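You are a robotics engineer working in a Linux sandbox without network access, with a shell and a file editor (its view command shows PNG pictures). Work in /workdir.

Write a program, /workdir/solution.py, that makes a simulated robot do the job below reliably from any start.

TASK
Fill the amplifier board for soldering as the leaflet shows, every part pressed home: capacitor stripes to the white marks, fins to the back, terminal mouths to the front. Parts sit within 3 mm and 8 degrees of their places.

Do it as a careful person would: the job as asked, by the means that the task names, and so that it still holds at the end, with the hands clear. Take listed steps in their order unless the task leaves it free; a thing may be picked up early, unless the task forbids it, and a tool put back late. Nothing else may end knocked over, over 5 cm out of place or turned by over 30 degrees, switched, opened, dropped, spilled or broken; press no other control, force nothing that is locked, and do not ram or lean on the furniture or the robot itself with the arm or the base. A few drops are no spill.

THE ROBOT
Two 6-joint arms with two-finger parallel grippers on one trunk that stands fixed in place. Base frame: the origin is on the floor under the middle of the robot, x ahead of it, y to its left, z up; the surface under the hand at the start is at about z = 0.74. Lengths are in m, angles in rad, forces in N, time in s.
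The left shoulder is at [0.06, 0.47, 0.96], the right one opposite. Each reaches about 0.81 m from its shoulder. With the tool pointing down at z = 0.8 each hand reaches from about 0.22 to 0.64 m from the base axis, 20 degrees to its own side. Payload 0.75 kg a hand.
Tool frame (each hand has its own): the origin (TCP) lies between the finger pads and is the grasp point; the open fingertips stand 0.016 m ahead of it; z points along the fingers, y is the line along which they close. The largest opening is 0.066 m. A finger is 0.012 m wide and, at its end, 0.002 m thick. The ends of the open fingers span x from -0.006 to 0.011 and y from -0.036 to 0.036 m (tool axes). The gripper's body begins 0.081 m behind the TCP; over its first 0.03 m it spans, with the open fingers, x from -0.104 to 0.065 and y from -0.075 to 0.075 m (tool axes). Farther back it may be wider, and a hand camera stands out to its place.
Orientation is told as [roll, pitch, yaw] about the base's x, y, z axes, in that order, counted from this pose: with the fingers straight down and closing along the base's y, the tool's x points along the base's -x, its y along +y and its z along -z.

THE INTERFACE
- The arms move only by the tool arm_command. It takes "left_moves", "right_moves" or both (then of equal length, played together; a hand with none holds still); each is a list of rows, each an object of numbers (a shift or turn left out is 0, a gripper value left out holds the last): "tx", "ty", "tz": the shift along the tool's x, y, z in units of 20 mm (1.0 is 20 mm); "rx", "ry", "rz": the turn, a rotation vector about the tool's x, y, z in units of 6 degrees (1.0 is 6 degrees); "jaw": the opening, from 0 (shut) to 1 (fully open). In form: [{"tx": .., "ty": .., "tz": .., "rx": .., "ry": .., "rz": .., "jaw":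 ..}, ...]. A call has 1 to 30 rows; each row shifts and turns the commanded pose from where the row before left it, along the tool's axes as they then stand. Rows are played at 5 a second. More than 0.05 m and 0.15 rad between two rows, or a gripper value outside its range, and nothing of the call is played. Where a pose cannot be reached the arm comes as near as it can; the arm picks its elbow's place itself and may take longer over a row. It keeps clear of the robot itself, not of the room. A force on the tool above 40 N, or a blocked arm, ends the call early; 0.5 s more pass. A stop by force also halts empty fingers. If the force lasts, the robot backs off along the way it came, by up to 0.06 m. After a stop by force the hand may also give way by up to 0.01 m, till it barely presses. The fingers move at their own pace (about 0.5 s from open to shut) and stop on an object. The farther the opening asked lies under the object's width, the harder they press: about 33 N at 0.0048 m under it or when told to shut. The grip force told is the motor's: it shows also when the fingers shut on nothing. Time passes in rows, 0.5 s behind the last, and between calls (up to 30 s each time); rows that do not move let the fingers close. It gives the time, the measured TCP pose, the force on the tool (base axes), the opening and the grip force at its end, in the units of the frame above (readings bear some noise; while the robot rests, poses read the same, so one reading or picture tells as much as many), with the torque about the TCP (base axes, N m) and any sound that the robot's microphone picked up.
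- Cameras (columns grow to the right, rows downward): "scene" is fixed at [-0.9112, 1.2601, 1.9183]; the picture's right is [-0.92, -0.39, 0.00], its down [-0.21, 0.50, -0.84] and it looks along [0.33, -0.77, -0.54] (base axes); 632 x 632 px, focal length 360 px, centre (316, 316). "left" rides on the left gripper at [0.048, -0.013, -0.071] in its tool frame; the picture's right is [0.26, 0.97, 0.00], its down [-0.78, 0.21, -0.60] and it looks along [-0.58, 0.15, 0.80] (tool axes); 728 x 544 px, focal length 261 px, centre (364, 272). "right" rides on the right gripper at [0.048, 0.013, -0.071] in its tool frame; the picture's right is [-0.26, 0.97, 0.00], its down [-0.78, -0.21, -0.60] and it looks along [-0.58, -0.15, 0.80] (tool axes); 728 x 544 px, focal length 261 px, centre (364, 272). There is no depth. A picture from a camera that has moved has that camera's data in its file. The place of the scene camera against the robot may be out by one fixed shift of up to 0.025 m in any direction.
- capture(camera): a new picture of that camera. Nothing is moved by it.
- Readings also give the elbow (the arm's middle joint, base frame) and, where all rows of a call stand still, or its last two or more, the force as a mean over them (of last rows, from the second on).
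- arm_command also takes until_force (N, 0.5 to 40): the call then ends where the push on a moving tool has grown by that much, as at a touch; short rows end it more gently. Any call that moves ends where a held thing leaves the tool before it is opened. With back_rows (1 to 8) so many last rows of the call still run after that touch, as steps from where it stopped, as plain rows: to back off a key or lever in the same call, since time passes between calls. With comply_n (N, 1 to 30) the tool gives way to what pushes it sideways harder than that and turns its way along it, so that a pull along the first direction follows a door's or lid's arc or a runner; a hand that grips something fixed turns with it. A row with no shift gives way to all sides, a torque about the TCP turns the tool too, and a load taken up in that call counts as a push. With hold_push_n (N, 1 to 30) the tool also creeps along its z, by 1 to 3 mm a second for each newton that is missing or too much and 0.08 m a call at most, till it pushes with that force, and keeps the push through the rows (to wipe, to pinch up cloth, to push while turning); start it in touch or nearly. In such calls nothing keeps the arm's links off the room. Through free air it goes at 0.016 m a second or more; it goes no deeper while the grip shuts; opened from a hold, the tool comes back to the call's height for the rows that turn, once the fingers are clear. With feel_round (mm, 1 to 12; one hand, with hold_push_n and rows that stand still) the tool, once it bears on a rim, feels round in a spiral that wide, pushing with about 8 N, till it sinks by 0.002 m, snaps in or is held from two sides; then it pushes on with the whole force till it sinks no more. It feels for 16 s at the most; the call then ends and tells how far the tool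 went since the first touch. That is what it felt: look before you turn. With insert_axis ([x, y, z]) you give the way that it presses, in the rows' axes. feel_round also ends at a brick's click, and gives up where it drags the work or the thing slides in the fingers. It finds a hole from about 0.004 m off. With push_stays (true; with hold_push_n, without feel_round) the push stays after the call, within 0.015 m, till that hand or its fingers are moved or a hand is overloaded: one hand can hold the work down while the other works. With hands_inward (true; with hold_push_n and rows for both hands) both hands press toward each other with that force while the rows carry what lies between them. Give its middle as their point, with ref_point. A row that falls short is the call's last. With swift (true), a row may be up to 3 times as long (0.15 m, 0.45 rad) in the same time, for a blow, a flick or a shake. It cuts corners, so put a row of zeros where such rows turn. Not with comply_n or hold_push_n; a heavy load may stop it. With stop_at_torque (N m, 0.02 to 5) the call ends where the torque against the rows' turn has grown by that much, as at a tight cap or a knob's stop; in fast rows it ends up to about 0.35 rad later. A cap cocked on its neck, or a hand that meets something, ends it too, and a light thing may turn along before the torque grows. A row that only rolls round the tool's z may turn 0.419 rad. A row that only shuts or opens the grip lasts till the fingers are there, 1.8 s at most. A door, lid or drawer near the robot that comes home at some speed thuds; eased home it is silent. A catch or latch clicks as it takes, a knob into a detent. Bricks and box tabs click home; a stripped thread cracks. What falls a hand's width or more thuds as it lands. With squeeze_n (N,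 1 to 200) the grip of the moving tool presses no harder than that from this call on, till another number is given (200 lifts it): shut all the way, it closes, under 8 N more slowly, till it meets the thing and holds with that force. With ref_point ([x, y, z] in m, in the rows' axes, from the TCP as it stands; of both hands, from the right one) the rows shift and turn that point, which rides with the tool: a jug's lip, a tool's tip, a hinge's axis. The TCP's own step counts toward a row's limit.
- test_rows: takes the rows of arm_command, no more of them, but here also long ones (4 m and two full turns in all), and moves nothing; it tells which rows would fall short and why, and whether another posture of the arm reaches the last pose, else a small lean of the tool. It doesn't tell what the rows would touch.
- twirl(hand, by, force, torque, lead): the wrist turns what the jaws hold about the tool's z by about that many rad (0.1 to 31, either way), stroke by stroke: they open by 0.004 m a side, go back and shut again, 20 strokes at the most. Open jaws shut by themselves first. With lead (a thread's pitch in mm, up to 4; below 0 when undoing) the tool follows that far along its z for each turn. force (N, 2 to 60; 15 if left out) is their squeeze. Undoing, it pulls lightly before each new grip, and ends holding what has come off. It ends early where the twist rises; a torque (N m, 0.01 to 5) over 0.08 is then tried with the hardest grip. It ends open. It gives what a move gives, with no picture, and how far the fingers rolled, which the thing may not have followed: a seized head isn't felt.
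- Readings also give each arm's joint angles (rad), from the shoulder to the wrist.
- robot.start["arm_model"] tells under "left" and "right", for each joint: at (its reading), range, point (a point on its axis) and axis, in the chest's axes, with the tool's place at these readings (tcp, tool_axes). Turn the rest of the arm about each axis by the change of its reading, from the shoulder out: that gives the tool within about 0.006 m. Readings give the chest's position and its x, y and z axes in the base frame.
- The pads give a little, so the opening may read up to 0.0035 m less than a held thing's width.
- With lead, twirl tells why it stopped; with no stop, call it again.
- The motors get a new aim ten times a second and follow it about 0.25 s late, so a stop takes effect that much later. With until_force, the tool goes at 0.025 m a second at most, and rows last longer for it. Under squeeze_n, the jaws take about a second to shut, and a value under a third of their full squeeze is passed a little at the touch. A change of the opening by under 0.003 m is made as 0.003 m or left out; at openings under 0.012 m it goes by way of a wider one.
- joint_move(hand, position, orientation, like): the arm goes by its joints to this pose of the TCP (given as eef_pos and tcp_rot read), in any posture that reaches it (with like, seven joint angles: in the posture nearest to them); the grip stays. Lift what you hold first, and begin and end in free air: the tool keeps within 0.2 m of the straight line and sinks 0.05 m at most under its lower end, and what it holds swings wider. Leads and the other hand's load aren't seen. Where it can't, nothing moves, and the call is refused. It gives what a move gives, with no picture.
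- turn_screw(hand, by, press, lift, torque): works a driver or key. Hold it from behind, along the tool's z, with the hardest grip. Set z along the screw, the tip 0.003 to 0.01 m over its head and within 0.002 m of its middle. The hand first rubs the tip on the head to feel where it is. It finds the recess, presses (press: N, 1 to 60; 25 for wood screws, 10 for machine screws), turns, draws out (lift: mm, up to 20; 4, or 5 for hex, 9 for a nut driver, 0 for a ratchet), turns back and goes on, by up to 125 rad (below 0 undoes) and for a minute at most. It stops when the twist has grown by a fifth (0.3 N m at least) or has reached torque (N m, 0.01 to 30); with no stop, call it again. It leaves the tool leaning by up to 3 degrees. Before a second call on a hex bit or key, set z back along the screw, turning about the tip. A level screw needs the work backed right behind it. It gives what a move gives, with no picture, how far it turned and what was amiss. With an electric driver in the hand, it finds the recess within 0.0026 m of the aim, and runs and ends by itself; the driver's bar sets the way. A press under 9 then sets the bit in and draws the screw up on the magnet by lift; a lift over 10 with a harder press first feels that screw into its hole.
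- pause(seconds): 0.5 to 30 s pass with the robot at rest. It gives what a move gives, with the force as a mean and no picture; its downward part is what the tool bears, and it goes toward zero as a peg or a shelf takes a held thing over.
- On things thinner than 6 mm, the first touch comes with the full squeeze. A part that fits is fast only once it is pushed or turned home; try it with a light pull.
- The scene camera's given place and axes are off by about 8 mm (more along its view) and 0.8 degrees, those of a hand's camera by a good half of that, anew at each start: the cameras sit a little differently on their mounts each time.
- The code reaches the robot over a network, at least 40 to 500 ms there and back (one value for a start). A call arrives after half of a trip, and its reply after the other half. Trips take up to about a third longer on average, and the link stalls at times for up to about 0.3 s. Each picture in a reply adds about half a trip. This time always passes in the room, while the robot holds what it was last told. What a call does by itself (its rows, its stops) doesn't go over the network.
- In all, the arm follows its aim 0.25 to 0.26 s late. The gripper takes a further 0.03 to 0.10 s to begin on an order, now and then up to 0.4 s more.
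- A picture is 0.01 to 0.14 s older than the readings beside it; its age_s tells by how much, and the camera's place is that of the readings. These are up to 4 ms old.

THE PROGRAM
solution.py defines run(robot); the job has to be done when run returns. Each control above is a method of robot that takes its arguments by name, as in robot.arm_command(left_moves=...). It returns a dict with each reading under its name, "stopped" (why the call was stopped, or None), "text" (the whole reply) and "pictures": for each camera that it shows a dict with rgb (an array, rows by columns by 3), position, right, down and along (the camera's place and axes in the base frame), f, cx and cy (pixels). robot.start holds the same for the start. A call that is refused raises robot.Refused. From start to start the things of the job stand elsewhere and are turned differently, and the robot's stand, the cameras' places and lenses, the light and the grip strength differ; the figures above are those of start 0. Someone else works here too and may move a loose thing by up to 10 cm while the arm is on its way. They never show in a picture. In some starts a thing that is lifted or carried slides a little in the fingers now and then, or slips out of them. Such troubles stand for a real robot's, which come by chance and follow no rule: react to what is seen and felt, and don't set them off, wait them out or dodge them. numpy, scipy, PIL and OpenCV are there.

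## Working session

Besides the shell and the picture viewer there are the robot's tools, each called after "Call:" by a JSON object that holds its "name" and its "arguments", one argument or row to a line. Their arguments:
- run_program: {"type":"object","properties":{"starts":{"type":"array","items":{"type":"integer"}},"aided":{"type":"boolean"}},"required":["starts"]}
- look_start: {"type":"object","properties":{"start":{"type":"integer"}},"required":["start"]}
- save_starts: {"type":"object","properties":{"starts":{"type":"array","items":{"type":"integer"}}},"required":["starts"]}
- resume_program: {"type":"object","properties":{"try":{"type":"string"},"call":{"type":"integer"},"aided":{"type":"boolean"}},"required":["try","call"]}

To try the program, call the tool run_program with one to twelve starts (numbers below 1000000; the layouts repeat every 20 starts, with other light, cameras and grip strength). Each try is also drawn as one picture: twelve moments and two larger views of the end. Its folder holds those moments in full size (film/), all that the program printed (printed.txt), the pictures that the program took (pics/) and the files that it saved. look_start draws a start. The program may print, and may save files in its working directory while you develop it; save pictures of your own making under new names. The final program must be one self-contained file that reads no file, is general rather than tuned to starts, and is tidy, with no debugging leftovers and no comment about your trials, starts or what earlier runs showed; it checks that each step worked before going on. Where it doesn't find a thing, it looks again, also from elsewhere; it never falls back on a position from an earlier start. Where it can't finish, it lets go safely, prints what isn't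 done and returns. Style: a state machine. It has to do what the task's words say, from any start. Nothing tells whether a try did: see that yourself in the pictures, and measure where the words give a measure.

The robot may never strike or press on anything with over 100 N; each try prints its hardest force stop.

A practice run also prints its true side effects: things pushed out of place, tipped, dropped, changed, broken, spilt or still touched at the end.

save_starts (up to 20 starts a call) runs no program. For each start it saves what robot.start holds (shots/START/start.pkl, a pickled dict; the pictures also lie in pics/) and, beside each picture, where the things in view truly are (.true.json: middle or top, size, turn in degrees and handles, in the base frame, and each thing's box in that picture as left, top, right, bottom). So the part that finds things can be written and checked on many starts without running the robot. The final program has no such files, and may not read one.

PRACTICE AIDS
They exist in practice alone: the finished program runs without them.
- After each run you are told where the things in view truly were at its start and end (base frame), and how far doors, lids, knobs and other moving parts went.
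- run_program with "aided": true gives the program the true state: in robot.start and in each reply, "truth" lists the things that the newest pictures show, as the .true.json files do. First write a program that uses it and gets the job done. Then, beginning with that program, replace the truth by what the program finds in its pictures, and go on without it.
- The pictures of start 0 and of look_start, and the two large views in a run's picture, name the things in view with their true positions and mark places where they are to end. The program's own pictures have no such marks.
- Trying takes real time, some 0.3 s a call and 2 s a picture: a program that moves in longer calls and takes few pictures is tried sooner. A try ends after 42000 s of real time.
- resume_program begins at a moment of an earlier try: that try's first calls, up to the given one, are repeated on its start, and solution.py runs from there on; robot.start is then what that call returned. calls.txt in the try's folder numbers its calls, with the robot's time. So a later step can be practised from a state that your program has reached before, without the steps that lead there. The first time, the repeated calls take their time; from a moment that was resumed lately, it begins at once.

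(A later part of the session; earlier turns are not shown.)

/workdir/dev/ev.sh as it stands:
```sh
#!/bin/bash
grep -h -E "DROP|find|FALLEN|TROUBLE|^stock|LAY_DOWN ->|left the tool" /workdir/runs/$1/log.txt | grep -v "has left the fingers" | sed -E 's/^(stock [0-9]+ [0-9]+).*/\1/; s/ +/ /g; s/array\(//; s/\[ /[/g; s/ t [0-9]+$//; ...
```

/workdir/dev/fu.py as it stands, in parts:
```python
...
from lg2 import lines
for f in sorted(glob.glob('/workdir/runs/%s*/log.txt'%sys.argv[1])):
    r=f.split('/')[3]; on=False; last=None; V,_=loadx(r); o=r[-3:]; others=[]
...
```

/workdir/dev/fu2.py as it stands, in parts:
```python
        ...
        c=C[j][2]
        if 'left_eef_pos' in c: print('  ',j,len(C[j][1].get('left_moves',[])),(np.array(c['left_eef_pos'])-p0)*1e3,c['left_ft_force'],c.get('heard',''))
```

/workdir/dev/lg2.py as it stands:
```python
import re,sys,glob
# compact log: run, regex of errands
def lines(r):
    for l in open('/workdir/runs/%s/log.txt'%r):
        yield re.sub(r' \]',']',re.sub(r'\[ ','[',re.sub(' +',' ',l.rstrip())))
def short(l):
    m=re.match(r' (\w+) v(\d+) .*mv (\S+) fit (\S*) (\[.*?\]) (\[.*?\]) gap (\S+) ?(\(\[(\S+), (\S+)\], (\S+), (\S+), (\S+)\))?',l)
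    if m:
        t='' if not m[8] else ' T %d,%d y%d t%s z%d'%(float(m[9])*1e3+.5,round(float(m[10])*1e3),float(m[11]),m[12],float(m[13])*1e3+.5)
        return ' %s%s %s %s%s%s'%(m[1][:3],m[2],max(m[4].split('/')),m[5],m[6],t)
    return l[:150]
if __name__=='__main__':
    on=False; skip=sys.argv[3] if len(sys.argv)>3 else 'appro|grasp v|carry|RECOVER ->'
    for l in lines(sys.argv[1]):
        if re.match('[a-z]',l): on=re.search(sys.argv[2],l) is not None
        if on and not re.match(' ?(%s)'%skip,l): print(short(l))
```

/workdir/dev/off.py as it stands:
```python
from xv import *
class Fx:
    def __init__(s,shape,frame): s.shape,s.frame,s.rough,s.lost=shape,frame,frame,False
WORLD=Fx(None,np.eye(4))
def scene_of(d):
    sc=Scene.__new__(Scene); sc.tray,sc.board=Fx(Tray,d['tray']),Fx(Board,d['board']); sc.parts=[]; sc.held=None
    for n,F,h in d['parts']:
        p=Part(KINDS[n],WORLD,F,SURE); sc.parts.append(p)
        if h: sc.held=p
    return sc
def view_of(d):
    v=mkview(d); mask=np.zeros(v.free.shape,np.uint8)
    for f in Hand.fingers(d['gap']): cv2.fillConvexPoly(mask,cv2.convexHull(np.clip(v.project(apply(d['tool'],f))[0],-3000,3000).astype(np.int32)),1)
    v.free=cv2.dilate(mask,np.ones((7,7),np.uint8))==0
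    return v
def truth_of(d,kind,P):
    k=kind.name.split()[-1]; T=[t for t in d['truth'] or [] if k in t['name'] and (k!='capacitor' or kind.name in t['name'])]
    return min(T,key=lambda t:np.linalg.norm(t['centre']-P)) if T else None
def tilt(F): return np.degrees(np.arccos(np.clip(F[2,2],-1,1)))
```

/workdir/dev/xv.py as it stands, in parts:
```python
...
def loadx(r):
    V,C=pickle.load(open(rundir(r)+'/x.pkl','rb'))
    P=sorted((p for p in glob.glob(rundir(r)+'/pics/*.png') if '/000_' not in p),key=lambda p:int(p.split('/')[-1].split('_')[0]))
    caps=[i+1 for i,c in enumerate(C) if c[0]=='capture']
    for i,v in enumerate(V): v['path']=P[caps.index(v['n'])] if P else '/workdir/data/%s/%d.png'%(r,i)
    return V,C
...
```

Call:
{"name": "run_program", "arguments": {
  "starts": [323,324,325,326,327,328,329,330,331,332,333,334],
  "aided": true
}}

```text
start 323: the program ran to its end; ended at 1548 s after 982 calls; force stops 0; side effects: none; picture: runs/032_start323/film.png
truly, at the start (base frame, m): big capacitor middle [0.64, 0.21, 0.782], turned -90.0 degrees; big capacitor middle [0.64, 0.35, 0.782], turned 90.0 degrees; medium capacitor middle [0.565, 0.21, 0.777], turned -90.0 degrees; medium capacitor middle [0.64, -0.35, 0.777], turned -90.0 degrees; slim capacitor middle [0.49, 0.28, 0.773], turned 90.0 degrees; cement resistor middle [0.49, 0.21, 0.774], turned -90.0 degrees; cement resistor middle [0.565, 0.28, 0.774], turned -90.0 degrees; cement resistor middle [0.49, -0.28, 0.774], turned -90.0 degrees; copper coil middle [0.565, 0.35, 0.772], turned -90.0 degrees; copper coil middle [0.565, -0.21, 0.772], turned -90.0 degrees; finned transistor middle [0.645, 0.28, 0.777], turned -90.0 degrees; finned transistor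 middle [0.645, -0.21, 0.777], turned -90.0 degrees; speaker relay middle [0.64, -0.28, 0.774], turned 90.0 degrees; bridge rectifier middle [0.49, 0.35, 0.772], turned -90.0 degrees; terminal block middle [0.49, -0.21, 0.771], turned -90.0 degrees; terminal block middle [0.565, -0.28, 0.771], turned 90.0 degrees
truly, at the end (base frame, m): big capacitor middle [0.615, 0.066, 0.81], turned -91.0 degrees; big capacitor middle [0.615, 0.113, 0.81], turned -91.0 degrees; medium capacitor middle [0.528, 0.019, 0.805], turned -91.0 degrees; medium capacitor middle [0.614, 0.023, 0.805], turned -91.0 degrees; slim capacitor middle [0.572, 0.063, 0.801], turned -91.0 degrees; slim capacitor middle [0.528, -0.014, 0.801], turned -91.0 degrees; cement resistor middle [0.571, -0.002, 0.802], turned -91.0 degrees; cement resistor middle [0.571, 0.029, 0.802], turned -91.0 degrees; cement resistor middle [0.571, -0.034, 0.802], turned -91.0 degrees; cement resistor middle [0.571, -0.065, 0.802], turned -91.0 degrees; copper coil middle [0.528, -0.045, 0.8], turned -91.0 degrees; copper coil middle [0.57, -0.108, 0.8], turned -91.0 degrees; finned transistor middle [0.617, -0.02, 0.805], turned -91.0 degrees; finned transistor middle [0.617, -0.064, 0.805], turned -91.0 degrees; bridge rectifier middle [0.572, 0.111, 0.799], turned -91.0 degrees; terminal block middle [0.527, -0.081, 0.798], turned -91.0 degrees
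All parts are pressed home.
calls 982 time 2364

start 324: the program ran to its end; ended at 1808 s after 1228 calls; force stops 0; side effects: none; picture: runs/032_start324/film.png
truly, at the start (base frame, m): big capacitor middle [0.64, 0.21, 0.782], turned -90.0 degrees; big capacitor middle [0.64, 0.35, 0.782], turned 90.0 degrees; medium capacitor middle [0.565, 0.21, 0.777], turned -90.0 degrees; medium capacitor middle [0.64, -0.35, 0.777], turned -90.0 degrees; slim capacitor middle [0.49, 0.28, 0.773], turned 90.0 degrees; cement resistor middle [0.49, 0.21, 0.774], turned -90.0 degrees; cement resistor middle [0.565, 0.28, 0.774], turned -90.0 degrees; cement resistor middle [0.49, -0.28, 0.774], turned -90.0 degrees; copper coil middle [0.565, 0.35, 0.772], turned -90.0 degrees; copper coil middle [0.565, -0.21, 0.772], turned -90.0 degrees; finned transistor middle [0.645, 0.28, 0.777], turned -90.0 degrees; finned transistor middle [0.645, -0.21, 0.777], turned -90.0 degrees; speaker relay middle [0.64, -0.28, 0.774], turned 90.0 degrees; bridge rectifier middle [0.49, 0.35, 0.772], turned -90.0 degrees; terminal block middle [0.49, -0.21, 0.771], turned -90.0 degrees; terminal block middle [0.565, -0.28, 0.771], turned 90.0 degrees
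truly, at the end (base frame, m): big capacitor middle [0.615, 0.068, 0.81], turned -90.0 degrees; big capacitor middle [0.615, 0.114, 0.81], turned -90.0 degrees; medium capacitor middle [0.614, 0.024, 0.805], turned -90.0 degrees; medium capacitor middle [0.528, 0.021, 0.805], turned -90.0 degrees; slim capacitor middle [0.571, 0.064, 0.8], turned -90.0 degrees; slim capacitor middle [0.528, -0.013, 0.801], turned -90.0 degrees; cement resistor middle [0.571, -0.001, 0.802], turned -90.0 degrees; cement resistor middle [0.571, 0.03, 0.802], turned -90.0 degrees; cement resistor middle [0.571, -0.032, 0.802], turned -90.0 degrees; cement resistor middle [0.571, -0.063, 0.802], turned -90.0 degrees; copper coil middle [0.528, -0.044, 0.799], turned -90.0 degrees; copper coil middle [0.571, -0.106, 0.8], turned -90.0 degrees; finned transistor middle [0.618, -0.018, 0.805], turned -90.0 degrees; finned transistor middle [0.617, -0.062, 0.805], turned -90.0 degrees; speaker relay middle [0.614, -0.11, 0.801], turned -90.0 degrees; bridge rectifier middle [0.572, 0.112, 0.799], turned -90.0 degrees
grasp: the transistor is held so that the hand has no room at its seat
All parts are pressed home.
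calls 1228 time 2907

start 325: the program ran to its end; ended at 1237 s after 947 calls; force stops 0; side effects: none; picture: runs/032_start325/film.png
truly, at the start (base frame, m): big capacitor middle [0.64, 0.21, 0.782], turned -90.0 degrees; big capacitor middle [0.64, 0.35, 0.782], turned 90.0 degrees; medium capacitor middle [0.565, 0.21, 0.777], turned -90.0 degrees; medium capacitor middle [0.64, -0.35, 0.777], turned -90.0 degrees; slim capacitor middle [0.49, 0.28, 0.773], turned 90.0 degrees; cement resistor middle [0.49, 0.21, 0.774], turned -90.0 degrees; cement resistor middle [0.565, 0.28, 0.774], turned -90.0 degrees; cement resistor middle [0.49, -0.28, 0.774], turned -90.0 degrees; cement resistor middle [0.565, -0.35, 0.774], turned -90.0 degrees; copper coil middle [0.565, 0.35, 0.772], turned -90.0 degrees; copper coil middle [0.565, -0.21, 0.772], turned -90.0 degrees; finned transistor middle [0.645, 0.28, 0.777], turned -90.0 degrees; finned transistor middle [0.645, -0.21, 0.777], turned -90.0 degrees; speaker relay middle [0.64, -0.28, 0.774], turned 90.0 degrees; bridge rectifier middle [0.49, 0.35, 0.772], turned -90.0 degrees; terminal block middle [0.49, -0.21, 0.771], turned -90.0 degrees
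truly, at the end (base frame, m): big capacitor middle [0.614, 0.066, 0.81], turned -90.0 degrees; big capacitor middle [0.615, 0.114, 0.81], turned -90.0 degrees; medium capacitor middle [0.614, 0.023, 0.805], turned -90.0 degrees; medium capacitor middle [0.528, 0.018, 0.805], turned -90.0 degrees; slim capacitor middle [0.571, 0.063, 0.801], turned -90.0 degrees; slim capacitor middle [0.528, -0.014, 0.8], turned -90.0 degrees; cement resistor middle [0.571, -0.003, 0.802], turned -90.0 degrees; cement resistor middle [0.571, 0.029, 0.802], turned -90.0 degrees; cement resistor middle [0.571, -0.034, 0.802], turned -90.0 degrees; cement resistor middle [0.571, -0.065, 0.802], turned -90.0 degrees; copper coil middle [0.528, -0.045, 0.8], turned -90.0 degrees; copper coil middle [0.571, -0.108, 0.799], turned -90.0 degrees; finned transistor middle [0.617, -0.02, 0.805], turned -90.0 degrees; finned transistor middle [0.617, -0.063, 0.805], turned -90.0 degrees; speaker relay middle [0.614, -0.111, 0.801], turned -90.0 degrees; bridge rectifier middle [0.572, 0.111, 0.799], turned -90.0 degrees
All parts are pressed home.
calls 947 time 2078

start 326: the program ran to its end; ended at 1378 s after 1047 calls; force stops 0; side effects: none; picture: runs/032_start326/film.png
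truly, at the start (base frame, m): big capacitor middle [0.64, 0.21, 0.782], turned -90.0 degrees; big capacitor middle [0.64, 0.35, 0.782], turned 90.0 degrees; medium capacitor middle [0.565, 0.21, 0.777], turned -90.0 degrees; medium capacitor middle [0.64, -0.35, 0.777], turned -90.0 degrees; slim capacitor middle [0.49, 0.28, 0.773], turned 90.0 degrees; cement resistor middle [0.49, 0.21, 0.774], turned -90.0 degrees; cement resistor middle [0.565, 0.28, 0.774], turned -90.0 degrees; cement resistor middle [0.49, -0.28, 0.774], turned -90.0 degrees; copper coil middle [0.565, -0.21, 0.772], turned -90.0 degrees; finned transistor middle [0.645, 0.28, 0.777], turned -90.0 degrees; finned transistor middle [0.645, -0.21, 0.777], turned -90.0 degrees; speaker relay middle [0.64, -0.28, 0.774], turned 90.0 degrees; terminal block middle [0.49, -0.21, 0.771], turned -90.0 degrees; terminal block middle [0.565, -0.28, 0.771], turned 90.0 degrees; cartridge fuse middle [0.459, 0.045, 0.764], turned -90.0 degrees; cartridge fuse middle [0.459, -0.045, 0.764], turned -90.0 degrees
truly, at the end (base frame, m): big capacitor middle [0.614, 0.067, 0.81], turned -91.0 degrees; big capacitor middle [0.615, 0.115, 0.81], turned -91.0 degrees; medium capacitor middle [0.614, 0.025, 0.805], turned -91.0 degrees; medium capacitor middle [0.528, 0.02, 0.805], turned -91.0 degrees; slim capacitor middle [0.571, 0.064, 0.801], turned -91.0 degrees; slim capacitor middle [0.528, -0.013, 0.801], turned -91.0 degrees; cement resistor middle [0.571, -0.001, 0.802], turned -91.0 degrees; cement resistor middle [0.571, 0.03, 0.802], turned -91.0 degrees; cement resistor middle [0.57, -0.033, 0.802], turned -91.0 degrees; cement resistor middle [0.57, -0.063, 0.802], turned -91.0 degrees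; copper coil middle [0.527, -0.044, 0.799], turned -91.0 degrees; copper coil middle [0.57, -0.106, 0.8], turned -91.0 degrees; finned transistor middle [0.617, -0.019, 0.805], turned -91.0 degrees; finned transistor middle [0.616, -0.063, 0.805], turned -91.0 degrees; bridge rectifier middle [0.572, 0.112, 0.799], turned -91.0 degrees; terminal block middle [0.527, -0.08, 0.799], turned -91.0 degrees
insert: the coil is held so that the hand has no room at its seat
grasp: the transistor is held so that the hand has no room at its seat
All parts are pressed home.
calls 1047 time 2257

start 327: the program ran to its end; ended at 1506 s after 1027 calls; force stops 0; side effects: none; picture: runs/032_start327/film.png
truly, at the start (base frame, m): big capacitor middle [0.64, 0.21, 0.782], turned -90.0 degrees; big capacitor middle [0.64, 0.35, 0.782], turned 90.0 degrees; medium capacitor middle [0.565, 0.21, 0.777], turned -90.0 degrees; medium capacitor middle [0.64, -0.35, 0.777], turned -90.0 degrees; slim capacitor middle [0.49, 0.28, 0.773], turned 90.0 degrees; cement resistor middle [0.49, 0.21, 0.774], turned -90.0 degrees; cement resistor middle [0.565, 0.28, 0.774], turned -90.0 degrees; cement resistor middle [0.49, -0.28, 0.774], turned -90.0 degrees; copper coil middle [0.565, 0.35, 0.772], turned -90.0 degrees; copper coil middle [0.565, -0.21, 0.772], turned -90.0 degrees; finned transistor middle [0.645, 0.28, 0.777], turned -90.0 degrees; finned transistor middle [0.645, -0.21, 0.777], turned -90.0 degrees; speaker relay middle [0.64, -0.28, 0.774], turned 90.0 degrees; bridge rectifier middle [0.49, 0.35, 0.772], turned -90.0 degrees; terminal block middle [0.49, -0.21, 0.771], turned -90.0 degrees; terminal block middle [0.565, -0.28,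 0.771], turned 90.0 degrees
truly, at the end (base frame, m): big capacitor middle [0.614, 0.068, 0.81], turned -90.0 degrees; big capacitor middle [0.615, 0.115, 0.81], turned -90.0 degrees; medium capacitor middle [0.528, 0.021, 0.805], turned -90.0 degrees; medium capacitor middle [0.614, 0.025, 0.805], turned -90.0 degrees; slim capacitor middle [0.571, 0.065, 0.801], turned -90.0 degrees; slim capacitor middle [0.528, -0.012, 0.801], turned -90.0 degrees; cement resistor middle [0.571, 0.0, 0.802], turned -90.0 degrees; cement resistor middle [0.571, 0.031, 0.802], turned -90.0 degrees; cement resistor middle [0.571, -0.032, 0.802], turned -90.0 degrees; copper coil middle [0.528, -0.044, 0.799], turned -90.0 degrees; copper coil middle [0.57, -0.106, 0.8], turned -90.0 degrees; finned transistor middle [0.617, -0.018, 0.805], turned -90.0 degrees; finned transistor middle [0.617, -0.062, 0.805], turned -90.0 degrees; bridge rectifier middle [0.572, 0.113, 0.799], turned -90.0 degrees; terminal block middle [0.527, -0.079, 0.798], turned -90.0 degrees; terminal block middle [0.527, -0.114, 0.798], turned -90.0 degrees
All parts are pressed home.
calls 1027 time 2318

start 328: the program ran to its end; ended at 1471 s after 1216 calls; force stops 0; side effects: none; picture: runs/032_start328/film.png
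truly, at the start (base frame, m): big capacitor middle [0.64, 0.21, 0.782], turned -90.0 degrees; big capacitor middle [0.64, 0.35, 0.782], turned 90.0 degrees; medium capacitor middle [0.565, 0.21, 0.777], turned -90.0 degrees; medium capacitor middle [0.64, -0.35, 0.777], turned -90.0 degrees; slim capacitor middle [0.49, 0.28, 0.773], turned 90.0 degrees; slim capacitor middle [0.49, -0.35, 0.773], turned -90.0 degrees; cement resistor middle [0.49, 0.21, 0.774], turned -90.0 degrees; cement resistor middle [0.565, 0.28, 0.774], turned -90.0 degrees; cement resistor middle [0.49, -0.28, 0.774], turned -90.0 degrees; cement resistor middle [0.565, -0.35, 0.774], turned -90.0 degrees; copper coil middle [0.565, 0.35, 0.772], turned -90.0 degrees; copper coil middle [0.565, -0.21, 0.772], turned -90.0 degrees; finned transistor middle [0.645, 0.28, 0.777], turned -90.0 degrees; finned transistor middle [0.645, -0.21, 0.777], turned -90.0 degrees; speaker relay middle [0.64, -0.28, 0.774], turned 90.0 degrees; bridge rectifier middle [0.49, 0.35, 0.772], turned -90.0 degrees
truly, at the end (base frame, m): big capacitor middle [0.614, 0.066, 0.81], turned -91.0 degrees; big capacitor middle [0.615, 0.113, 0.81], turned -91.0 degrees; medium capacitor middle [0.527, 0.02, 0.805], turned -91.0 degrees; medium capacitor middle [0.613, 0.023, 0.805], turned -91.0 degrees; slim capacitor middle [0.571, 0.063, 0.801], turned -91.0 degrees; slim capacitor middle [0.527, -0.015, 0.801], turned -91.0 degrees; cement resistor middle [0.57, 0.029, 0.802], turned -91.0 degrees; cement resistor middle [0.57, -0.002, 0.802], turned -91.0 degrees; cement resistor middle [0.57, -0.034, 0.802], turned -91.0 degrees; cement resistor middle [0.569, -0.065, 0.802], turned -91.0 degrees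; copper coil middle [0.527, -0.046, 0.799], turned -91.0 degrees; copper coil middle [0.569, -0.108, 0.8], turned -91.0 degrees; finned transistor middle [0.616, -0.02, 0.805], turned -91.0 degrees; finned transistor middle [0.616, -0.064, 0.805], turned -91.0 degrees; speaker relay middle [0.612, -0.112, 0.801], turned -91.0 degrees; bridge rectifier middle [0.571, 0.111, 0.799], turned -91.0 degrees
push: the fuse isn't home
carry: the resistor is held so that the hand has no room at its seat
grasp: the resistor is held so that the hand has no room at its seat
All parts are pressed home.
calls 1216 time 2376

start 329: the program ran to its end; ended at 1442 s after 965 calls; force stops 0; side effects: none; picture: runs/032_start329/film.png
truly, at the start (base frame, m): big capacitor middle [0.64, 0.21, 0.782], turned -90.0 degrees; big capacitor middle [0.64, 0.35, 0.782], turned 90.0 degrees; medium capacitor middle [0.565, 0.21, 0.777], turned -90.0 degrees; medium capacitor middle [0.64, -0.35, 0.777], turned -90.0 degrees; slim capacitor middle [0.49, 0.28, 0.773], turned 90.0 degrees; cement resistor middle [0.49, 0.21, 0.774], turned -90.0 degrees; cement resistor middle [0.565, 0.28, 0.774], turned -90.0 degrees; copper coil middle [0.565, 0.35, 0.772], turned -90.0 degrees; copper coil middle [0.565, -0.21, 0.772], turned -90.0 degrees; finned transistor middle [0.645, 0.28, 0.777], turned -90.0 degrees; finned transistor middle [0.645, -0.21, 0.777], turned -90.0 degrees; speaker relay middle [0.64, -0.28, 0.774], turned 90.0 degrees; bridge rectifier middle [0.49, 0.35, 0.772], turned -90.0 degrees; terminal block middle [0.49, -0.21, 0.771], turned -90.0 degrees; terminal block middle [0.565, -0.28, 0.771], turned 90.0 degrees; cartridge fuse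 middle [0.459, 0.045, 0.764], turned -90.0 degrees
truly, at the end (base frame, m): big capacitor middle [0.612, 0.069, 0.81], turned -90.0 degrees; big capacitor middle [0.612, 0.116, 0.81], turned -90.0 degrees; medium capacitor middle [0.612, 0.026, 0.805], turned -90.0 degrees; medium capacitor middle [0.526, 0.021, 0.805], turned -90.0 degrees; slim capacitor middle [0.569, 0.065, 0.801], turned -90.0 degrees; slim capacitor middle [0.526, -0.012, 0.801], turned -90.0 degrees; cement resistor middle [0.569, 0.0, 0.802], turned -90.0 degrees; cement resistor middle [0.569, 0.031, 0.802], turned -90.0 degrees; cement resistor middle [0.569, -0.031, 0.802], turned -90.0 degrees; cement resistor middle [0.569, -0.062, 0.802], turned -90.0 degrees; copper coil middle [0.526, -0.044, 0.799], turned -90.0 degrees; copper coil middle [0.57, -0.105, 0.799], turned -90.0 degrees; finned transistor middle [0.616, -0.017, 0.805], turned -90.0 degrees; finned transistor middle [0.616, -0.061, 0.805], turned -90.0 degrees; bridge rectifier middle [0.569, 0.113, 0.799], turned -90.0 degrees; terminal block middle [0.526, -0.079, 0.798], turned -90.0 degrees
All parts are pressed home.
calls 965 time 2322

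start 330: the program ran to its end; ended at 1370 s after 1029 calls; force stops 0; side effects: none; picture: runs/032_start330/film.png
truly, at the start (base frame, m): big capacitor middle [0.64, 0.21, 0.782], turned -90.0 degrees; big capacitor middle [0.64, 0.35, 0.782], turned 90.0 degrees; medium capacitor middle [0.565, 0.21, 0.777], turned -90.0 degrees; medium capacitor middle [0.64, -0.35, 0.777], turned -90.0 degrees; slim capacitor middle [0.49, 0.28, 0.773], turned 90.0 degrees; cement resistor middle [0.49, 0.21, 0.774], turned -90.0 degrees; cement resistor middle [0.565, 0.28, 0.774], turned -90.0 degrees; cement resistor middle [0.49, -0.28, 0.774], turned -90.0 degrees; cement resistor middle [0.565, -0.35, 0.774], turned -90.0 degrees; copper coil middle [0.565, 0.35, 0.772], turned -90.0 degrees; copper coil middle [0.565, -0.21, 0.772], turned -90.0 degrees; finned transistor middle [0.645, 0.28, 0.777], turned -90.0 degrees; finned transistor middle [0.645, -0.21, 0.777], turned -90.0 degrees; speaker relay middle [0.64, -0.28, 0.774], turned 90.0 degrees; bridge rectifier middle [0.49, 0.35, 0.772], turned -90.0 degrees; terminal block middle [0.49, -0.21, 0.771], turned -90.0 degrees
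truly, at the end (base frame, m): big capacitor middle [0.614, 0.067, 0.81], turned -90.0 degrees; big capacitor middle [0.614, 0.114, 0.81], turned -90.0 degrees; medium capacitor middle [0.614, 0.024, 0.805], turned -90.0 degrees; medium capacitor middle [0.528, 0.019, 0.805], turned -90.0 degrees; slim capacitor middle [0.571, 0.064, 0.801], turned -90.0 degrees; slim capacitor middle [0.528, -0.014, 0.801], turned -90.0 degrees; cement resistor middle [0.571, -0.002, 0.802], turned -90.0 degrees; cement resistor middle [0.571, 0.029, 0.802], turned -90.0 degrees; cement resistor middle [0.571, -0.033, 0.801], turned -90.0 degrees; cement resistor middle [0.571, -0.064, 0.802], turned -90.0 degrees; copper coil middle [0.528, -0.045, 0.8], turned -90.0 degrees; copper coil middle [0.571, -0.107, 0.8], turned -90.0 degrees; finned transistor middle [0.617, -0.063, 0.805], turned -90.0 degrees; finned transistor middle [0.618, -0.019, 0.805], turned -90.0 degrees; speaker relay middle [0.614, -0.111, 0.801], turned -90.0 degrees; bridge rectifier middle [0.572, 0.112, 0.799], turned -90.0 degrees
insert: a pose is out of reach
carry: the transistor is held so that the hand has no room at its seat
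All parts are pressed home.
calls 1029 time 2171

start 331: the program ran to its end; ended at 1373 s after 1039 calls; force stops 0; side effects: none; picture: runs/032_start331/film.png
truly, at the start (base frame, m): big capacitor middle [0.64, 0.21, 0.782], turned -90.0 degrees; big capacitor middle [0.64, 0.35, 0.782], turned 90.0 degrees; medium capacitor middle [0.565, 0.21, 0.777], turned -90.0 degrees; medium capacitor middle [0.64, -0.35, 0.777], turned -90.0 degrees; slim capacitor middle [0.49, 0.28, 0.773], turned 90.0 degrees; cement resistor middle [0.49, 0.21, 0.774], turned -90.0 degrees; cement resistor middle [0.565, 0.28, 0.774], turned -90.0 degrees; copper coil middle [0.565, 0.35, 0.772], turned -90.0 degrees; copper coil middle [0.565, -0.21, 0.772], turned -90.0 degrees; finned transistor middle [0.645, 0.28, 0.777], turned -90.0 degrees; finned transistor middle [0.645, -0.21, 0.777], turned -90.0 degrees; speaker relay middle [0.64, -0.28, 0.774], turned 90.0 degrees; bridge rectifier middle [0.49, 0.35, 0.772], turned -90.0 degrees; terminal block middle [0.49, -0.21, 0.771], turned -90.0 degrees; terminal block middle [0.565, -0.28, 0.771], turned 90.0 degrees; cartridge fuse middle [0.459, -0.045, 0.764], turned -90.0 degrees
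truly, at the end (base frame, m): big capacitor middle [0.615, 0.068, 0.81], turned -90.0 degrees; big capacitor middle [0.615, 0.115, 0.81], turned -90.0 degrees; medium capacitor middle [0.615, 0.025, 0.805], turned -90.0 degrees; medium capacitor middle [0.529, 0.019, 0.805], turned -90.0 degrees; slim capacitor middle [0.572, 0.064, 0.801], turned -90.0 degrees; slim capacitor middle [0.529, -0.013, 0.801], turned -90.0 degrees; cement resistor middle [0.572, -0.001, 0.802], turned -90.0 degrees; cement resistor middle [0.572, 0.03, 0.802], turned -90.0 degrees; cement resistor middle [0.572, -0.033, 0.802], turned -90.0 degrees; copper coil middle [0.528, -0.045, 0.8], turned -90.0 degrees; finned transistor middle [0.618, -0.019, 0.805], turned -90.0 degrees; finned transistor middle [0.618, -0.063, 0.805], turned -90.0 degrees; bridge rectifier middle [0.572, 0.112, 0.799], turned -90.0 degrees; terminal block middle [0.528, -0.081, 0.798], turned -90.0 degrees; terminal block middle [0.528, -0.116, 0.798], turned -90.0 degrees; cartridge fuse middle [0.529, 0.115, 0.801], turned -90.0 degrees
All parts are pressed home.
calls 1039 time 2260

start 332: the program ran to its end; ended at 2076 s after 1414 calls; force stops 0; side effects: none; picture: runs/032_start332/film.png
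truly, at the start (base frame, m): big capacitor middle [0.64, 0.21, 0.782], turned -90.0 degrees; big capacitor middle [0.64, 0.35, 0.782], turned 90.0 degrees; medium capacitor middle [0.565, 0.21, 0.777], turned -90.0 degrees; medium capacitor middle [0.64, -0.35, 0.777], turned -90.0 degrees; slim capacitor middle [0.49, 0.28, 0.773], turned 90.0 degrees; cement resistor middle [0.49, 0.21, 0.774], turned -90.0 degrees; cement resistor middle [0.565, 0.28, 0.774], turned -90.0 degrees; cement resistor middle [0.49, -0.28, 0.774], turned -90.0 degrees; cement resistor middle [0.565, -0.35, 0.774], turned -90.0 degrees; copper coil middle [0.565, 0.35, 0.772], turned -90.0 degrees; copper coil middle [0.565, -0.21, 0.772], turned -90.0 degrees; finned transistor middle [0.645, 0.28, 0.777], turned -90.0 degrees; finned transistor middle [0.645, -0.21, 0.777], turned -90.0 degrees; speaker relay middle [0.64, -0.28, 0.774], turned 90.0 degrees; terminal block middle [0.49, -0.21, 0.771], turned -90.0 degrees; terminal block middle [0.565, -0.28, 0.771], turned 90.0 degrees
truly, at the end (base frame, m): big capacitor middle [0.616, 0.067, 0.81], turned -90.0 degrees; big capacitor middle [0.617, 0.114, 0.81], turned -90.0 degrees; medium capacitor middle [0.53, 0.02, 0.805], turned -90.0 degrees; medium capacitor middle [0.616, 0.025, 0.805], turned -90.0 degrees; slim capacitor middle [0.573, 0.064, 0.801], turned -90.0 degrees; slim capacitor middle [0.53, -0.013, 0.8], turned -90.0 degrees; cement resistor middle [0.573, 0.03, 0.802], turned -90.0 degrees; cement resistor middle [0.573, -0.001, 0.801], turned -90.0 degrees; cement resistor middle [0.573, -0.032, 0.802], turned -90.0 degrees; cement resistor middle [0.573, -0.064, 0.802], turned -90.0 degrees; copper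 coil middle [0.53, -0.045, 0.799], turned -90.0 degrees; copper coil middle [0.572, -0.106, 0.799], turned -90.0 degrees; finned transistor middle [0.619, -0.018, 0.805], turned -90.0 degrees; finned transistor middle [0.619, -0.062, 0.805], turned -90.0 degrees; speaker relay middle [0.615, -0.111, 0.801], turned -90.0 degrees; bridge rectifier middle [0.573, 0.112, 0.799], turned -90.0 degrees
push: the fuse isn't home
push: the fuse isn't home
set_down: the relay is held so that the hand has no room at its seat
set_down: the relay is held so that the hand has no room at its seat
grasp: the fingers don't hold the relay as planned
approach: the relay isn't where it was
insert: the resistor isn't seen between the fingers
All parts are pressed home.
calls 1414 time 3091

start 333: the program ran to its end; ended at 1269 s after 1011 calls; force stops 0; side effects: none; picture: runs/032_start333/film.png
truly, at the start (base frame, m): big capacitor middle [0.64, 0.21, 0.782], turned -90.0 degrees; big capacitor middle [0.64, 0.35, 0.782], turned 90.0 degrees; medium capacitor middle [0.565, 0.21, 0.777], turned -90.0 degrees; medium capacitor middle [0.64, -0.35, 0.777], turned -90.0 degrees; slim capacitor middle [0.49, 0.28, 0.773], turned 90.0 degrees; cement resistor middle [0.49, 0.21, 0.774], turned -90.0 degrees; cement resistor middle [0.565, 0.28, 0.774], turned -90.0 degrees; cement resistor middle [0.49, -0.28, 0.774], turned -90.0 degrees; cement resistor middle [0.565, -0.35, 0.774], turned -90.0 degrees; copper coil middle [0.565, 0.35, 0.772], turned -90.0 degrees; copper coil middle [0.565, -0.21, 0.772], turned -90.0 degrees; finned transistor middle [0.645, 0.28, 0.777], turned -90.0 degrees; finned transistor middle [0.645, -0.21, 0.777],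 turned -90.0 degrees; speaker relay middle [0.64, -0.28, 0.774], turned 90.0 degrees; bridge rectifier middle [0.49, 0.35, 0.772], turned -90.0 degrees; terminal block middle [0.49, -0.21, 0.771], turned -90.0 degrees
truly, at the end (base frame, m): big capacitor middle [0.612, 0.066, 0.81], turned -92.0 degrees; big capacitor middle [0.614, 0.113, 0.81], turned -92.0 degrees; medium capacitor middle [0.525, 0.022, 0.805], turned -92.0 degrees; medium capacitor middle [0.611, 0.023, 0.805], turned -92.0 degrees; slim capacitor middle [0.569, 0.064, 0.801], turned -92.0 degrees; slim capacitor middle [0.523, -0.012, 0.801], turned -92.0 degrees; cement resistor middle [0.567, -0.002, 0.802], turned -92.0 degrees; cement resistor middle [0.568, 0.03, 0.802], turned -92.0 degrees; cement resistor middle [0.566, -0.033, 0.802], turned 88.0 degrees; cement resistor middle [0.565, -0.064, 0.802], turned -92.0 degrees; copper coil middle [0.522, -0.043, 0.8], turned -92.0 degrees; copper coil middle [0.563, -0.106, 0.799], turned -92.0 degrees; finned transistor middle [0.613, -0.02, 0.804], turned -92.0 degrees; finned transistor middle [0.611, -0.064, 0.805], turned -92.0 degrees; bridge rectifier middle [0.571, 0.112, 0.799], turned -92.0 degrees; terminal block middle [0.521, -0.079, 0.798], turned -92.0 degrees
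All parts are pressed home.
calls 1011 time 2022

start 334: the program ran to its end; ended at 1350 s after 1127 calls; force stops 0; side effects: none; picture: runs/032_start334/film.png
truly, at the start (base frame, m): big capacitor middle [0.64, 0.21, 0.782], turned -90.0 degrees; big capacitor middle [0.64, 0.35, 0.782], turned 90.0 degrees; medium capacitor middle [0.565, 0.21, 0.777], turned -90.0 degrees; medium capacitor middle [0.64, -0.35, 0.777], turned -90.0 degrees; slim capacitor middle [0.49, 0.28, 0.773], turned 90.0 degrees; cement resistor middle [0.49, 0.21, 0.774], turned -90.0 degrees; cement resistor middle [0.565, 0.28, 0.774], turned -90.0 degrees; cement resistor middle [0.49, -0.28, 0.774], turned -90.0 degrees; copper coil middle [0.565, 0.35, 0.772], turned -90.0 degrees; copper coil middle [0.565, -0.21, 0.772], turned -90.0 degrees; finned transistor middle [0.645, 0.28, 0.777], turned -90.0 degrees; finned transistor middle [0.645, -0.21, 0.777], turned -90.0 degrees; speaker relay middle [0.64, -0.28, 0.774], turned 90.0 degrees; bridge rectifier middle [0.49, 0.35, 0.772], turned -90.0 degrees; terminal block middle [0.49, -0.21, 0.771], turned -90.0 degrees; terminal block middle [0.565, -0.28, 0.771], turned 90.0 degrees
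truly, at the end (base frame, m): big capacitor middle [0.615, 0.065, 0.81], turned -91.0 degrees; big capacitor middle [0.615, 0.113, 0.81], turned -91.0 degrees; medium capacitor middle [0.528, 0.019, 0.805], turned -91.0 degrees; medium capacitor middle [0.614, 0.023, 0.805], turned -91.0 degrees; slim capacitor middle [0.572, 0.063, 0.801], turned -91.0 degrees; slim capacitor middle [0.528, -0.015, 0.801], turned -91.0 degrees; cement resistor middle [0.571, -0.002, 0.802], turned -91.0 degrees; cement resistor middle [0.571, 0.029, 0.802], turned -91.0 degrees; cement resistor middle [0.571, -0.034, 0.802], turned -91.0 degrees; cement resistor middle [0.57, -0.065, 0.802], turned -91.0 degrees; copper coil middle [0.527, -0.046, 0.799], turned -91.0 degrees; copper coil middle [0.57, -0.108, 0.799], turned -91.0 degrees; finned transistor middle [0.617, -0.02, 0.804], turned -91.0 degrees; finned transistor middle [0.617, -0.064, 0.805], turned -91.0 degrees; bridge rectifier middle [0.572, 0.111, 0.799], turned -91.0 degrees; terminal block middle [0.527, -0.081, 0.798], turned -91.0 degrees
All parts are pressed home.
calls 1127 time 2279
```

```bash
cd /workdir/dev && cp -r src old/v30; ./py fu.py 032 | cut -c1-200; for s in 330 332; do ./ev.sh 032_start$s; done; ls *.py | tr '\n' ' '
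```

```text
323
   l12 ~1.0/1.7,-1.4 |3.4>-1.6@14S
   l21 ~1.1/1.7,-1.3 |2.3>-0.9@14S   others [10. 14. 18.]
324
   l12 ~1.9/1.7,-0.8 |3.8>-2.8@18 t1,1 s-1
   l18 ~0.7/1.7,-1.8 |3.2>-3.5@22S   others [10. 14. 19.]
325
   l9 ~2.1/1.7,-2.6 |3.4>-0.5@10S
   l18 ~1.4/1.7,-2.3 |1.4>-1.6@14S   others [10. 14. 18.]
326
   l9 ~1.0/1.7,-3.2 |2.3>-0.2@14S
   l21 ~0.9/1.7,-0.8 |2.0>-1.3@14S   others [10. 14. 22.]
327
   l9 ~1.9/1.7,-1.3 |1.3>-1.0@14S
   l18 ~1.2/1.7,-2.0 |2.2>-0.7@22 t-0,0 s-6 |P-3.0>-3.0@5S   others [10. 14. 18.]
328
   l12 ~1.0/1.7,-2.3 |2.0>-1.4@10S
   l18 ~-0.5/1.7,-2.4 |3.1>-4.0@22 t0,5 s-8 |P0.4>-0.1@26 t0,5 s-7
   l21 ~0.4/1.7,-0.9 |4.2>-1.2@14S   others [10. 14. 22.]
329
   l6 ~2.2/1.7,-2.6 |1.2>-0.4@22 t-0,3 s-6 |P-1.9>-3.5@10S
   l21 ~2.0/1.7,-1.2 |3.0>-1.7@14S   others [10. 14. 18.]
330
   l9 ~1.9/1.7,-0.7 |3.9>-4.6@22S
   l18 ~1.1/1.7,-1.6 |1.3>-0.8@10S   others [10. 14. 22.]
331
   l6 ~1.0/1.7,-1.8 |2.0>-2.4@14S
   l18 ~1.6/1.7,-1.4 |2.5>-1.5@18S   others [10. 14. 22.]
332
   l12 ~0.2/1.7,-1.5 |3.3>-1.9@14S
   l21 ~-0.4/1.7,-1.7 |2.8>-3.1@18 t0,5 s-10 |P0.8>-0.8@32 t0,5 s-8
   l21 ~0.1/1.7,-4.0 |1.4>-3.9@18 t-0,5 s-7 |P0.5>-0.1@32 t0,5 s-6
   l21 ~1.0/1.7,-4.3 |2.7>-1.5@14S   others [10. 14. 18.]
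333
   l6 ~1.1/1.7,-3.2 |0.7>-1.6@22 t-0,1 s-6 |P-3.5>-3.5@5S
   l21 ~1.1/1.7,-2.5 |2.1>-1.2@22 t-0,2 s-5 |P-3.3>-3.3@5S   others [10. 14. 22.]
334
   l12 ~2.0/1.7,-2.8 |3.2>-0.9@14S
   l21 ~1.1/1.7,-1.2 |3.1>-1.3@14S   others [10. 14. 22.]
stock 20 59
 T INSERT a pose is out of reach 786
 T CARRY the transistor is held so that the hand has no room at its seat 790
stock 20 59
 T PUSH the fuse isn't home 182
 T PUSH the fuse isn't home 246
 T SET_DOWN the relay is held so that the hand has no room at its seat 392
 LAY_DOWN -> CHOOSE 398 home 4
 find relay [-130 -130 13] v86-91 ([-133 , -128, 6.2]), 91, '0.43') ([0.435, -0.128], -90, 90, 0.752)
relay [-120 -128] right FALLEN h179 l-31 s-0 / h-1 l60 s-0 -> [-75 -205] 433
 T SET_DOWN the relay is held so that the hand has no room at its seat 446
relay [-75 -192] right FALLEN h-91 l-30 s-3 / h-1 l60 s-0 -> [75 -255] 459
 T GRASP the fingers don't hold the relay as planned 465
relay [-75 -192] right FALLEN h-91 l-31 s-2 / h-1 l60 s-0 -> [-75 -205] 468
relay [-76 -190] right FALLEN h-91 l-28 s5 / h-1 l60 s-0 -> [-75 -205] 472
 T APPROACH the relay isn't where it was 476
 find relay [-80 -200 38] v115-120 ([-78, -201, 27]), 91, '0.49') ([0.486, -0.198], -73, 90, 0.765)
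relay [-78 -189] right FALLEN h91 l31 s-0 / h-91 l-60 s0 -> [0. -305] 514
 T INSERT the resistor isn't seen between the fingers 775
ba1.py ba2.py ba3.py ba4.py cl.py core.py dbg.py dr.py e1.py e2.py e3.py e4.py e5.py e6.py e7.py ed.py em1.py fg.py fg2.py fing.py fing2.py fu.py fu1.py fu2.py fu3.py hm.py hook.py hook_data.py hook_drop.py hook_lost.py id1.py keep.py kin.py kk.py lg2.py lib0.py lo.py lv.py mk2.py mont.py ms1.py nf.py nf2.py off.py ov.py pa.py pk.py pl1.py pl2.py pl3.py plot.py pm0.py pr.py pv.py q.py rp.py rp1.py rp2.py rs.py rs2.py rs3.py s2.py sh1.py sh2.py sm.py st1.py st2.py st3.py st4.py st5.py su.py t.py t1.py t10.py t11.py t12.py t13.py t14.py t15.py t16.py t17.py t2.py t3.py t4.py t5.py t6.py t7.py t8.py t9.py vis0.py wm0.py x1.py x2.py x3.py x4.py x5.py x5lib.py x6.py x7.py x8.py xlib.py xv.py 
```

```bash
cd /workdir/dev && cat > fin.py <<'EOF'
from off import *
Z={'big':.810,'medium':.805,'finned':.805,'slim':.801,'cement':.802,'copper':.7995,'bridge':.799,'terminal':.798,'speaker':.801,'cartridge':.801}
for f in sorted(glob.glob('/workdir/runs/%s*/log.txt'%sys.argv[1])):
    r=f.split('/')[3]; V,C=loadx(r); S={}
    for d in V:
        if d['tag']!='INSPECT': S={}
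        else:
            for t in d['truth']:
                if t['name'].split()[0] in Z: S[t['name'],tuple(np.round(np.array(t['centre'][:2])/.001))]=t
    T=list(S.values()); T=[t for i,t in enumerate(T) if all(np.linalg.norm(np.subtract(t['centre'],u['centre']))>.005 for u in T[:i])]
    dz=[abs(t['centre'][2]-Z[t['name'].split()[0]]) for t in T]
    dy=[abs((t['yaw']+180)%180-90) if t['name'].split()[0] in('cement','copper','cartridge') else abs(t['yaw']+90) for t in T]
    print(r,len(T),'dz %.1f'%(max(dz)*1e3),'yaw',max(dy),'tilt',max(t['tilt'] for t in T if 'fuse' not in t['name']),'snaps',sum('snap' in str(c[2].get('heard')) for c in C),'F',max(np.linalg.norm(c[2].get(h+'_ft_force',0)) for c in C for h in('left','right')).round())
EOF
./py fin.py 032
```

```text
032_start323 16 dz 0.5 yaw 1.0 tilt 3 snaps 20 F 23.0
032_start324 17 dz 1.0 yaw 0.0 tilt 4 snaps 20 F 28.0
032_start325 16 dz 1.0 yaw 0.0 tilt 3 snaps 20 F 27.0
032_start326 16 dz 0.5 yaw 1.0 tilt 2 snaps 20 F 24.0
032_start327 16 dz 0.5 yaw 0.0 tilt 2 snaps 20 F 29.0
032_start328 16 dz 0.5 yaw 1.0 tilt 2 snaps 20 F 35.0
032_start329 16 dz 0.5 yaw 0.0 tilt 2 snaps 20 F 29.0
032_start330 16 dz 1.0 yaw 0.0 tilt 3 snaps 20 F 29.0
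032_start331 16 dz 1.0 yaw 0.0 tilt 3 snaps 20 F 26.0
032_start332 16 dz 1.0 yaw 0.0 tilt 2 snaps 20 F 39.0
032_start333 16 dz 1.0 yaw 2.0 tilt 3 snaps 20 F 30.0
032_start334 16 dz 1.0 yaw 1.0 tilt 2 snaps 20 F 28.0
```

```bash
cd /workdir/dev && for s in 328 332; do grep -E "^fuse|settle|slide|inse |land|press v|inser v" ../runs/032_start$s/log.txt | sed 's/  */ /g; s/fit [0-9./]* //' | cut -c1-190 | sed -n 7,$((s==328?19:26))p; done; grep -n "TROUBLE SET_DOWN" -B9 -A4 ../runs/032_start332/log.txt | sed 's/  */ /g; s/fit \([0-9./]\{9\}\)[0-9./]* /\1 /' | cut -c1-170
```

```text
fuse [-43. 62.2] [-105.7 -44.9] right hd 90 ln 24 h 6 -> [-105. 45.] call 88 t 300
 land [-0.1 -0.7 0. ] calls 4 0.8
fuse [-43. 62.2] [-105.1 44.6] left hd -90 ln 18 h 6 -> board call 112 t 332
 inser v39 0.82/0.87 mv 0.4 [ 0. 0. -0.] [-0. 0. -0.] gap 8.5 ([0.53, 0.062], -90.0, 13, 0.805)
 land [1.2 0. 4. ] calls 19 1.2/1.4/1.1/1.3/1.2
 settle 1:0.8,0.4,-2.0(3)
 slide -0.5 of 1.7 dz -2.4 in 7 
 inse 5:-0.5,0.5,3.1(11) 10:-0.8,0.5,2.6(15) 14:-1.1,0.4,0.8(20) 18:-1.7,0.4,-2.2(19) 22:-2.4,0.3,-4.0(26)
 press v40 0.54/0.84 mv 0.8 [-1.5 -0.2 -0.1] [-0.2 -8.3 0.1] gap 8.5 ([0.531, 0.063], -90.0, 14, 0.795)
 land [ 0.2 -0.8 2.3] calls 5 0.9
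fuse [-43. 62.2] [-43.2 62.8] left hd -90 ln 21 h 6 -> board call 182 t 460
 inser v47 0.85/0.86 mv 0.2 [ 0.1 -0. -0.2] [-0. 0.3 -0.1] gap 8.5 ([0.533, 0.063], -90.0, 16, 0.81)
 land [-0. 0. 4.6] calls 3 0.0
fuse [-43. 62.2] [-105.7 -45.3] right hd 90 ln 24 h 6 -> [-105. 45.] call 89 t 363
 land [-0.3 0.8 0.9] calls 3 0.8
fuse [-43. 62.2] [-104.5 46.6] left hd -90 ln 21 h 6 -> board call 109 t 395
 inser v39 0.84/0.85 mv 1.1 [ 0. -0. 0.] [-0. 0.1 -0. ] gap 8.6 ([0.529, 0.06], -90.0, 13, 0.806)
 land [ 0. -0.7 2.7] calls 23 1.5/1.4/1.4/2.1/0.7
 settle 1:0.8,-0.1,-1.9(6)
 slide -0.4 of 1.7 dz -1.7 in 7 
 inse 5:-0.3,0.0,2.8(12) 10:-0.7,0.0,0.7(16) 14:-1.0,-0.2,0.0(19) 18:-1.9,-0.1,-3.1(19)
 press v40 0.74/0.82 mv 1.3 [-2.8 -0.1 2. ] [ -0.3 -10. -0.6] gap 8.6 ([0.531, 0.062], -90.0, 14, 0.795)
 land [ 0.3 -0.3 1.1] calls 2 0.5
fuse [-43. 62.2] [-43.5 62.6] left hd -90 ln 21 h 6 -> board call 185 t 570
 inser v47 0.86/0.86 mv 1.6 [ 0. 0. -0.] [-0. 0. -0.] gap 8.6 ([0.532, 0.063], -90.0, 14, 0.81)
 land [ 0.1 -0.7 3.7] calls 7 1.0/0.7
 settle 1:0.8,0.2,-2.6(3)
 slide 0.1 of 1.7 dz -4.0 in 7 
 inse 5:-0.1,0.0,1.4(10) 10:-0.5,-0.1,0.9(14) 14:-0.8,-0.2,-0.4(17) 18:-1.5,-0.4,-3.9(19)
 press v48 0.79/0.83 mv 0.9 [-0.7 -0.2 -0.4] [-0.2 -7.5 0.1] gap 8.6 ([0.531, 0.063], -90.0, 13, 0.795)
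 land [0. 0.7 0.7] calls 12 1.7/1.5/0.7
fuse [-43. 62.2] [-43. 62.5] left hd -90 ln 21 h 6 -> board call 249 t 708
 inser v55 0.84/0.87 mv 0.2 [ 0. -0. -0.] [-0. 0. -0.] gap 8.6 ([0.532, 0.063], -90.0, 14, 0.812)
86- set_d v70 0.00/0.75 mv 0.1 0.71/0.66 [-0. -0.1 0. ] [0.1 0. 0.1] gap 27.8 ([0.566, -0.304], -89.0, 7, 0.776)
87- land [0.3 0.3 7.2] calls 3 0.4
88- sink [1.3 0.4 5.7]
89- set_d v71 0.00/0.75 mv 0.7 0.69/0.69 [-1.5 -0.2 1.1] [ 0.9 -1.5 0.3] gap 27.8 ([0.565, -0.306], -90.0, 7, 0.776)
90- set_d v72 0.00/0.76 mv 0.3 0.71/0.74 [ 3.4 0.1 -2.6] [-0.4 3.6 -0.3] gap 27.8 ([0.563, -0.305], -89.0, 5, 0.784)
91- land [0. 0. 7.3] calls 8 4.1/0.0
92- sink [1.5 0.9 6.9]
93- set_d v73 0.00/0.74 mv 1.1 0.68/0.68 [-0.2 -0.1 0.2] [ 0.3 -0. -0. ] gap 27.8 ([0.567, -0.305], -90.0, 9, 0.774)
94- set_d v74 0.00/0.75 mv 0.3 0.52/0.59 [ 3.4 0.1 -2.7] [-0.5 3.6 -0.4] gap 27.8 ([0.567, -0.304], -90.0, 9, 0.782)
95: TROUBLE SET_DOWN the relay is held so that the hand has no room at its seat call 392
96- RECOVER -> LAY_DOWN 394 home 4
97- LAY_DOWN -> CHOOSE 398 home 4
98- find relay [-130. -130. 13.] v86-91 (array([-133. , -128.5, 6.2]), 91, '0.43') ([0.435, -0.128], -90.0, 90, 0.752)
99- SEARCH -> CHOOSE 433 home 4
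100-relay [ 43. -112.] [-120.5 -128.5] right FALLEN h179 l-31 s-0 / h-1 l60 s-0 -> [ -75. -205.] call 433 t 1059
101- appro v92 0.81/0.84 mv 0.5 0.59/0.54 [-0.9 -0.2 -0.1] [ 0.2 -1. -0.4] gap 34.8 ([0.435, -0.128], -90.0, 90, 0.752)
102- grasp v93 0.80/0.86 mv 0.4 0.76/0.76 [1.6 0.2 0.9] [0.4 2. 0.1] gap 27.8 ([0.435, -0.128], -90.0, 90, 0.789)
103- carry v94 0.35/0.47 mv 0.7 0.55/0.46 [ 0.3 -0. 0.7] [-2.2 6.4 -0.7] gap 27.8 ([0.49, -0.202], 91.0, 3, 0.798)
104- set_d v95 0.19/0.33/0.33 mv 0.3 0.61/0.59 [ 0.3 0. -0.4] [0.2 1.8 0. ] gap 27.8 ([0.489, -0.203], 89.0, 10, 0.777)
105: TROUBLE SET_DOWN the relay is held so that the hand has no room at its seat call 446
106- RECOVER -> CARRY 448 home 4
107- carry v96 0.00/0.70 mv 0.6 0.53/0.52 [-0.8 -0.5 1.3] [ 1.3 -5.7 0.2] gap 27.8 ([0.486, -0.204], 0.0, 79, 0.8)
108- set_d v97 0.00/0.69 mv 0.3 0.57/0.56 [ 0.2 0.1 -0.3] [-0.5 1.2 -0.2] gap 27.8 ([0.489, -0.2], 0.0, 84, 0.783)
109- land [0.7 0. 5.1] calls 3 0.7
```

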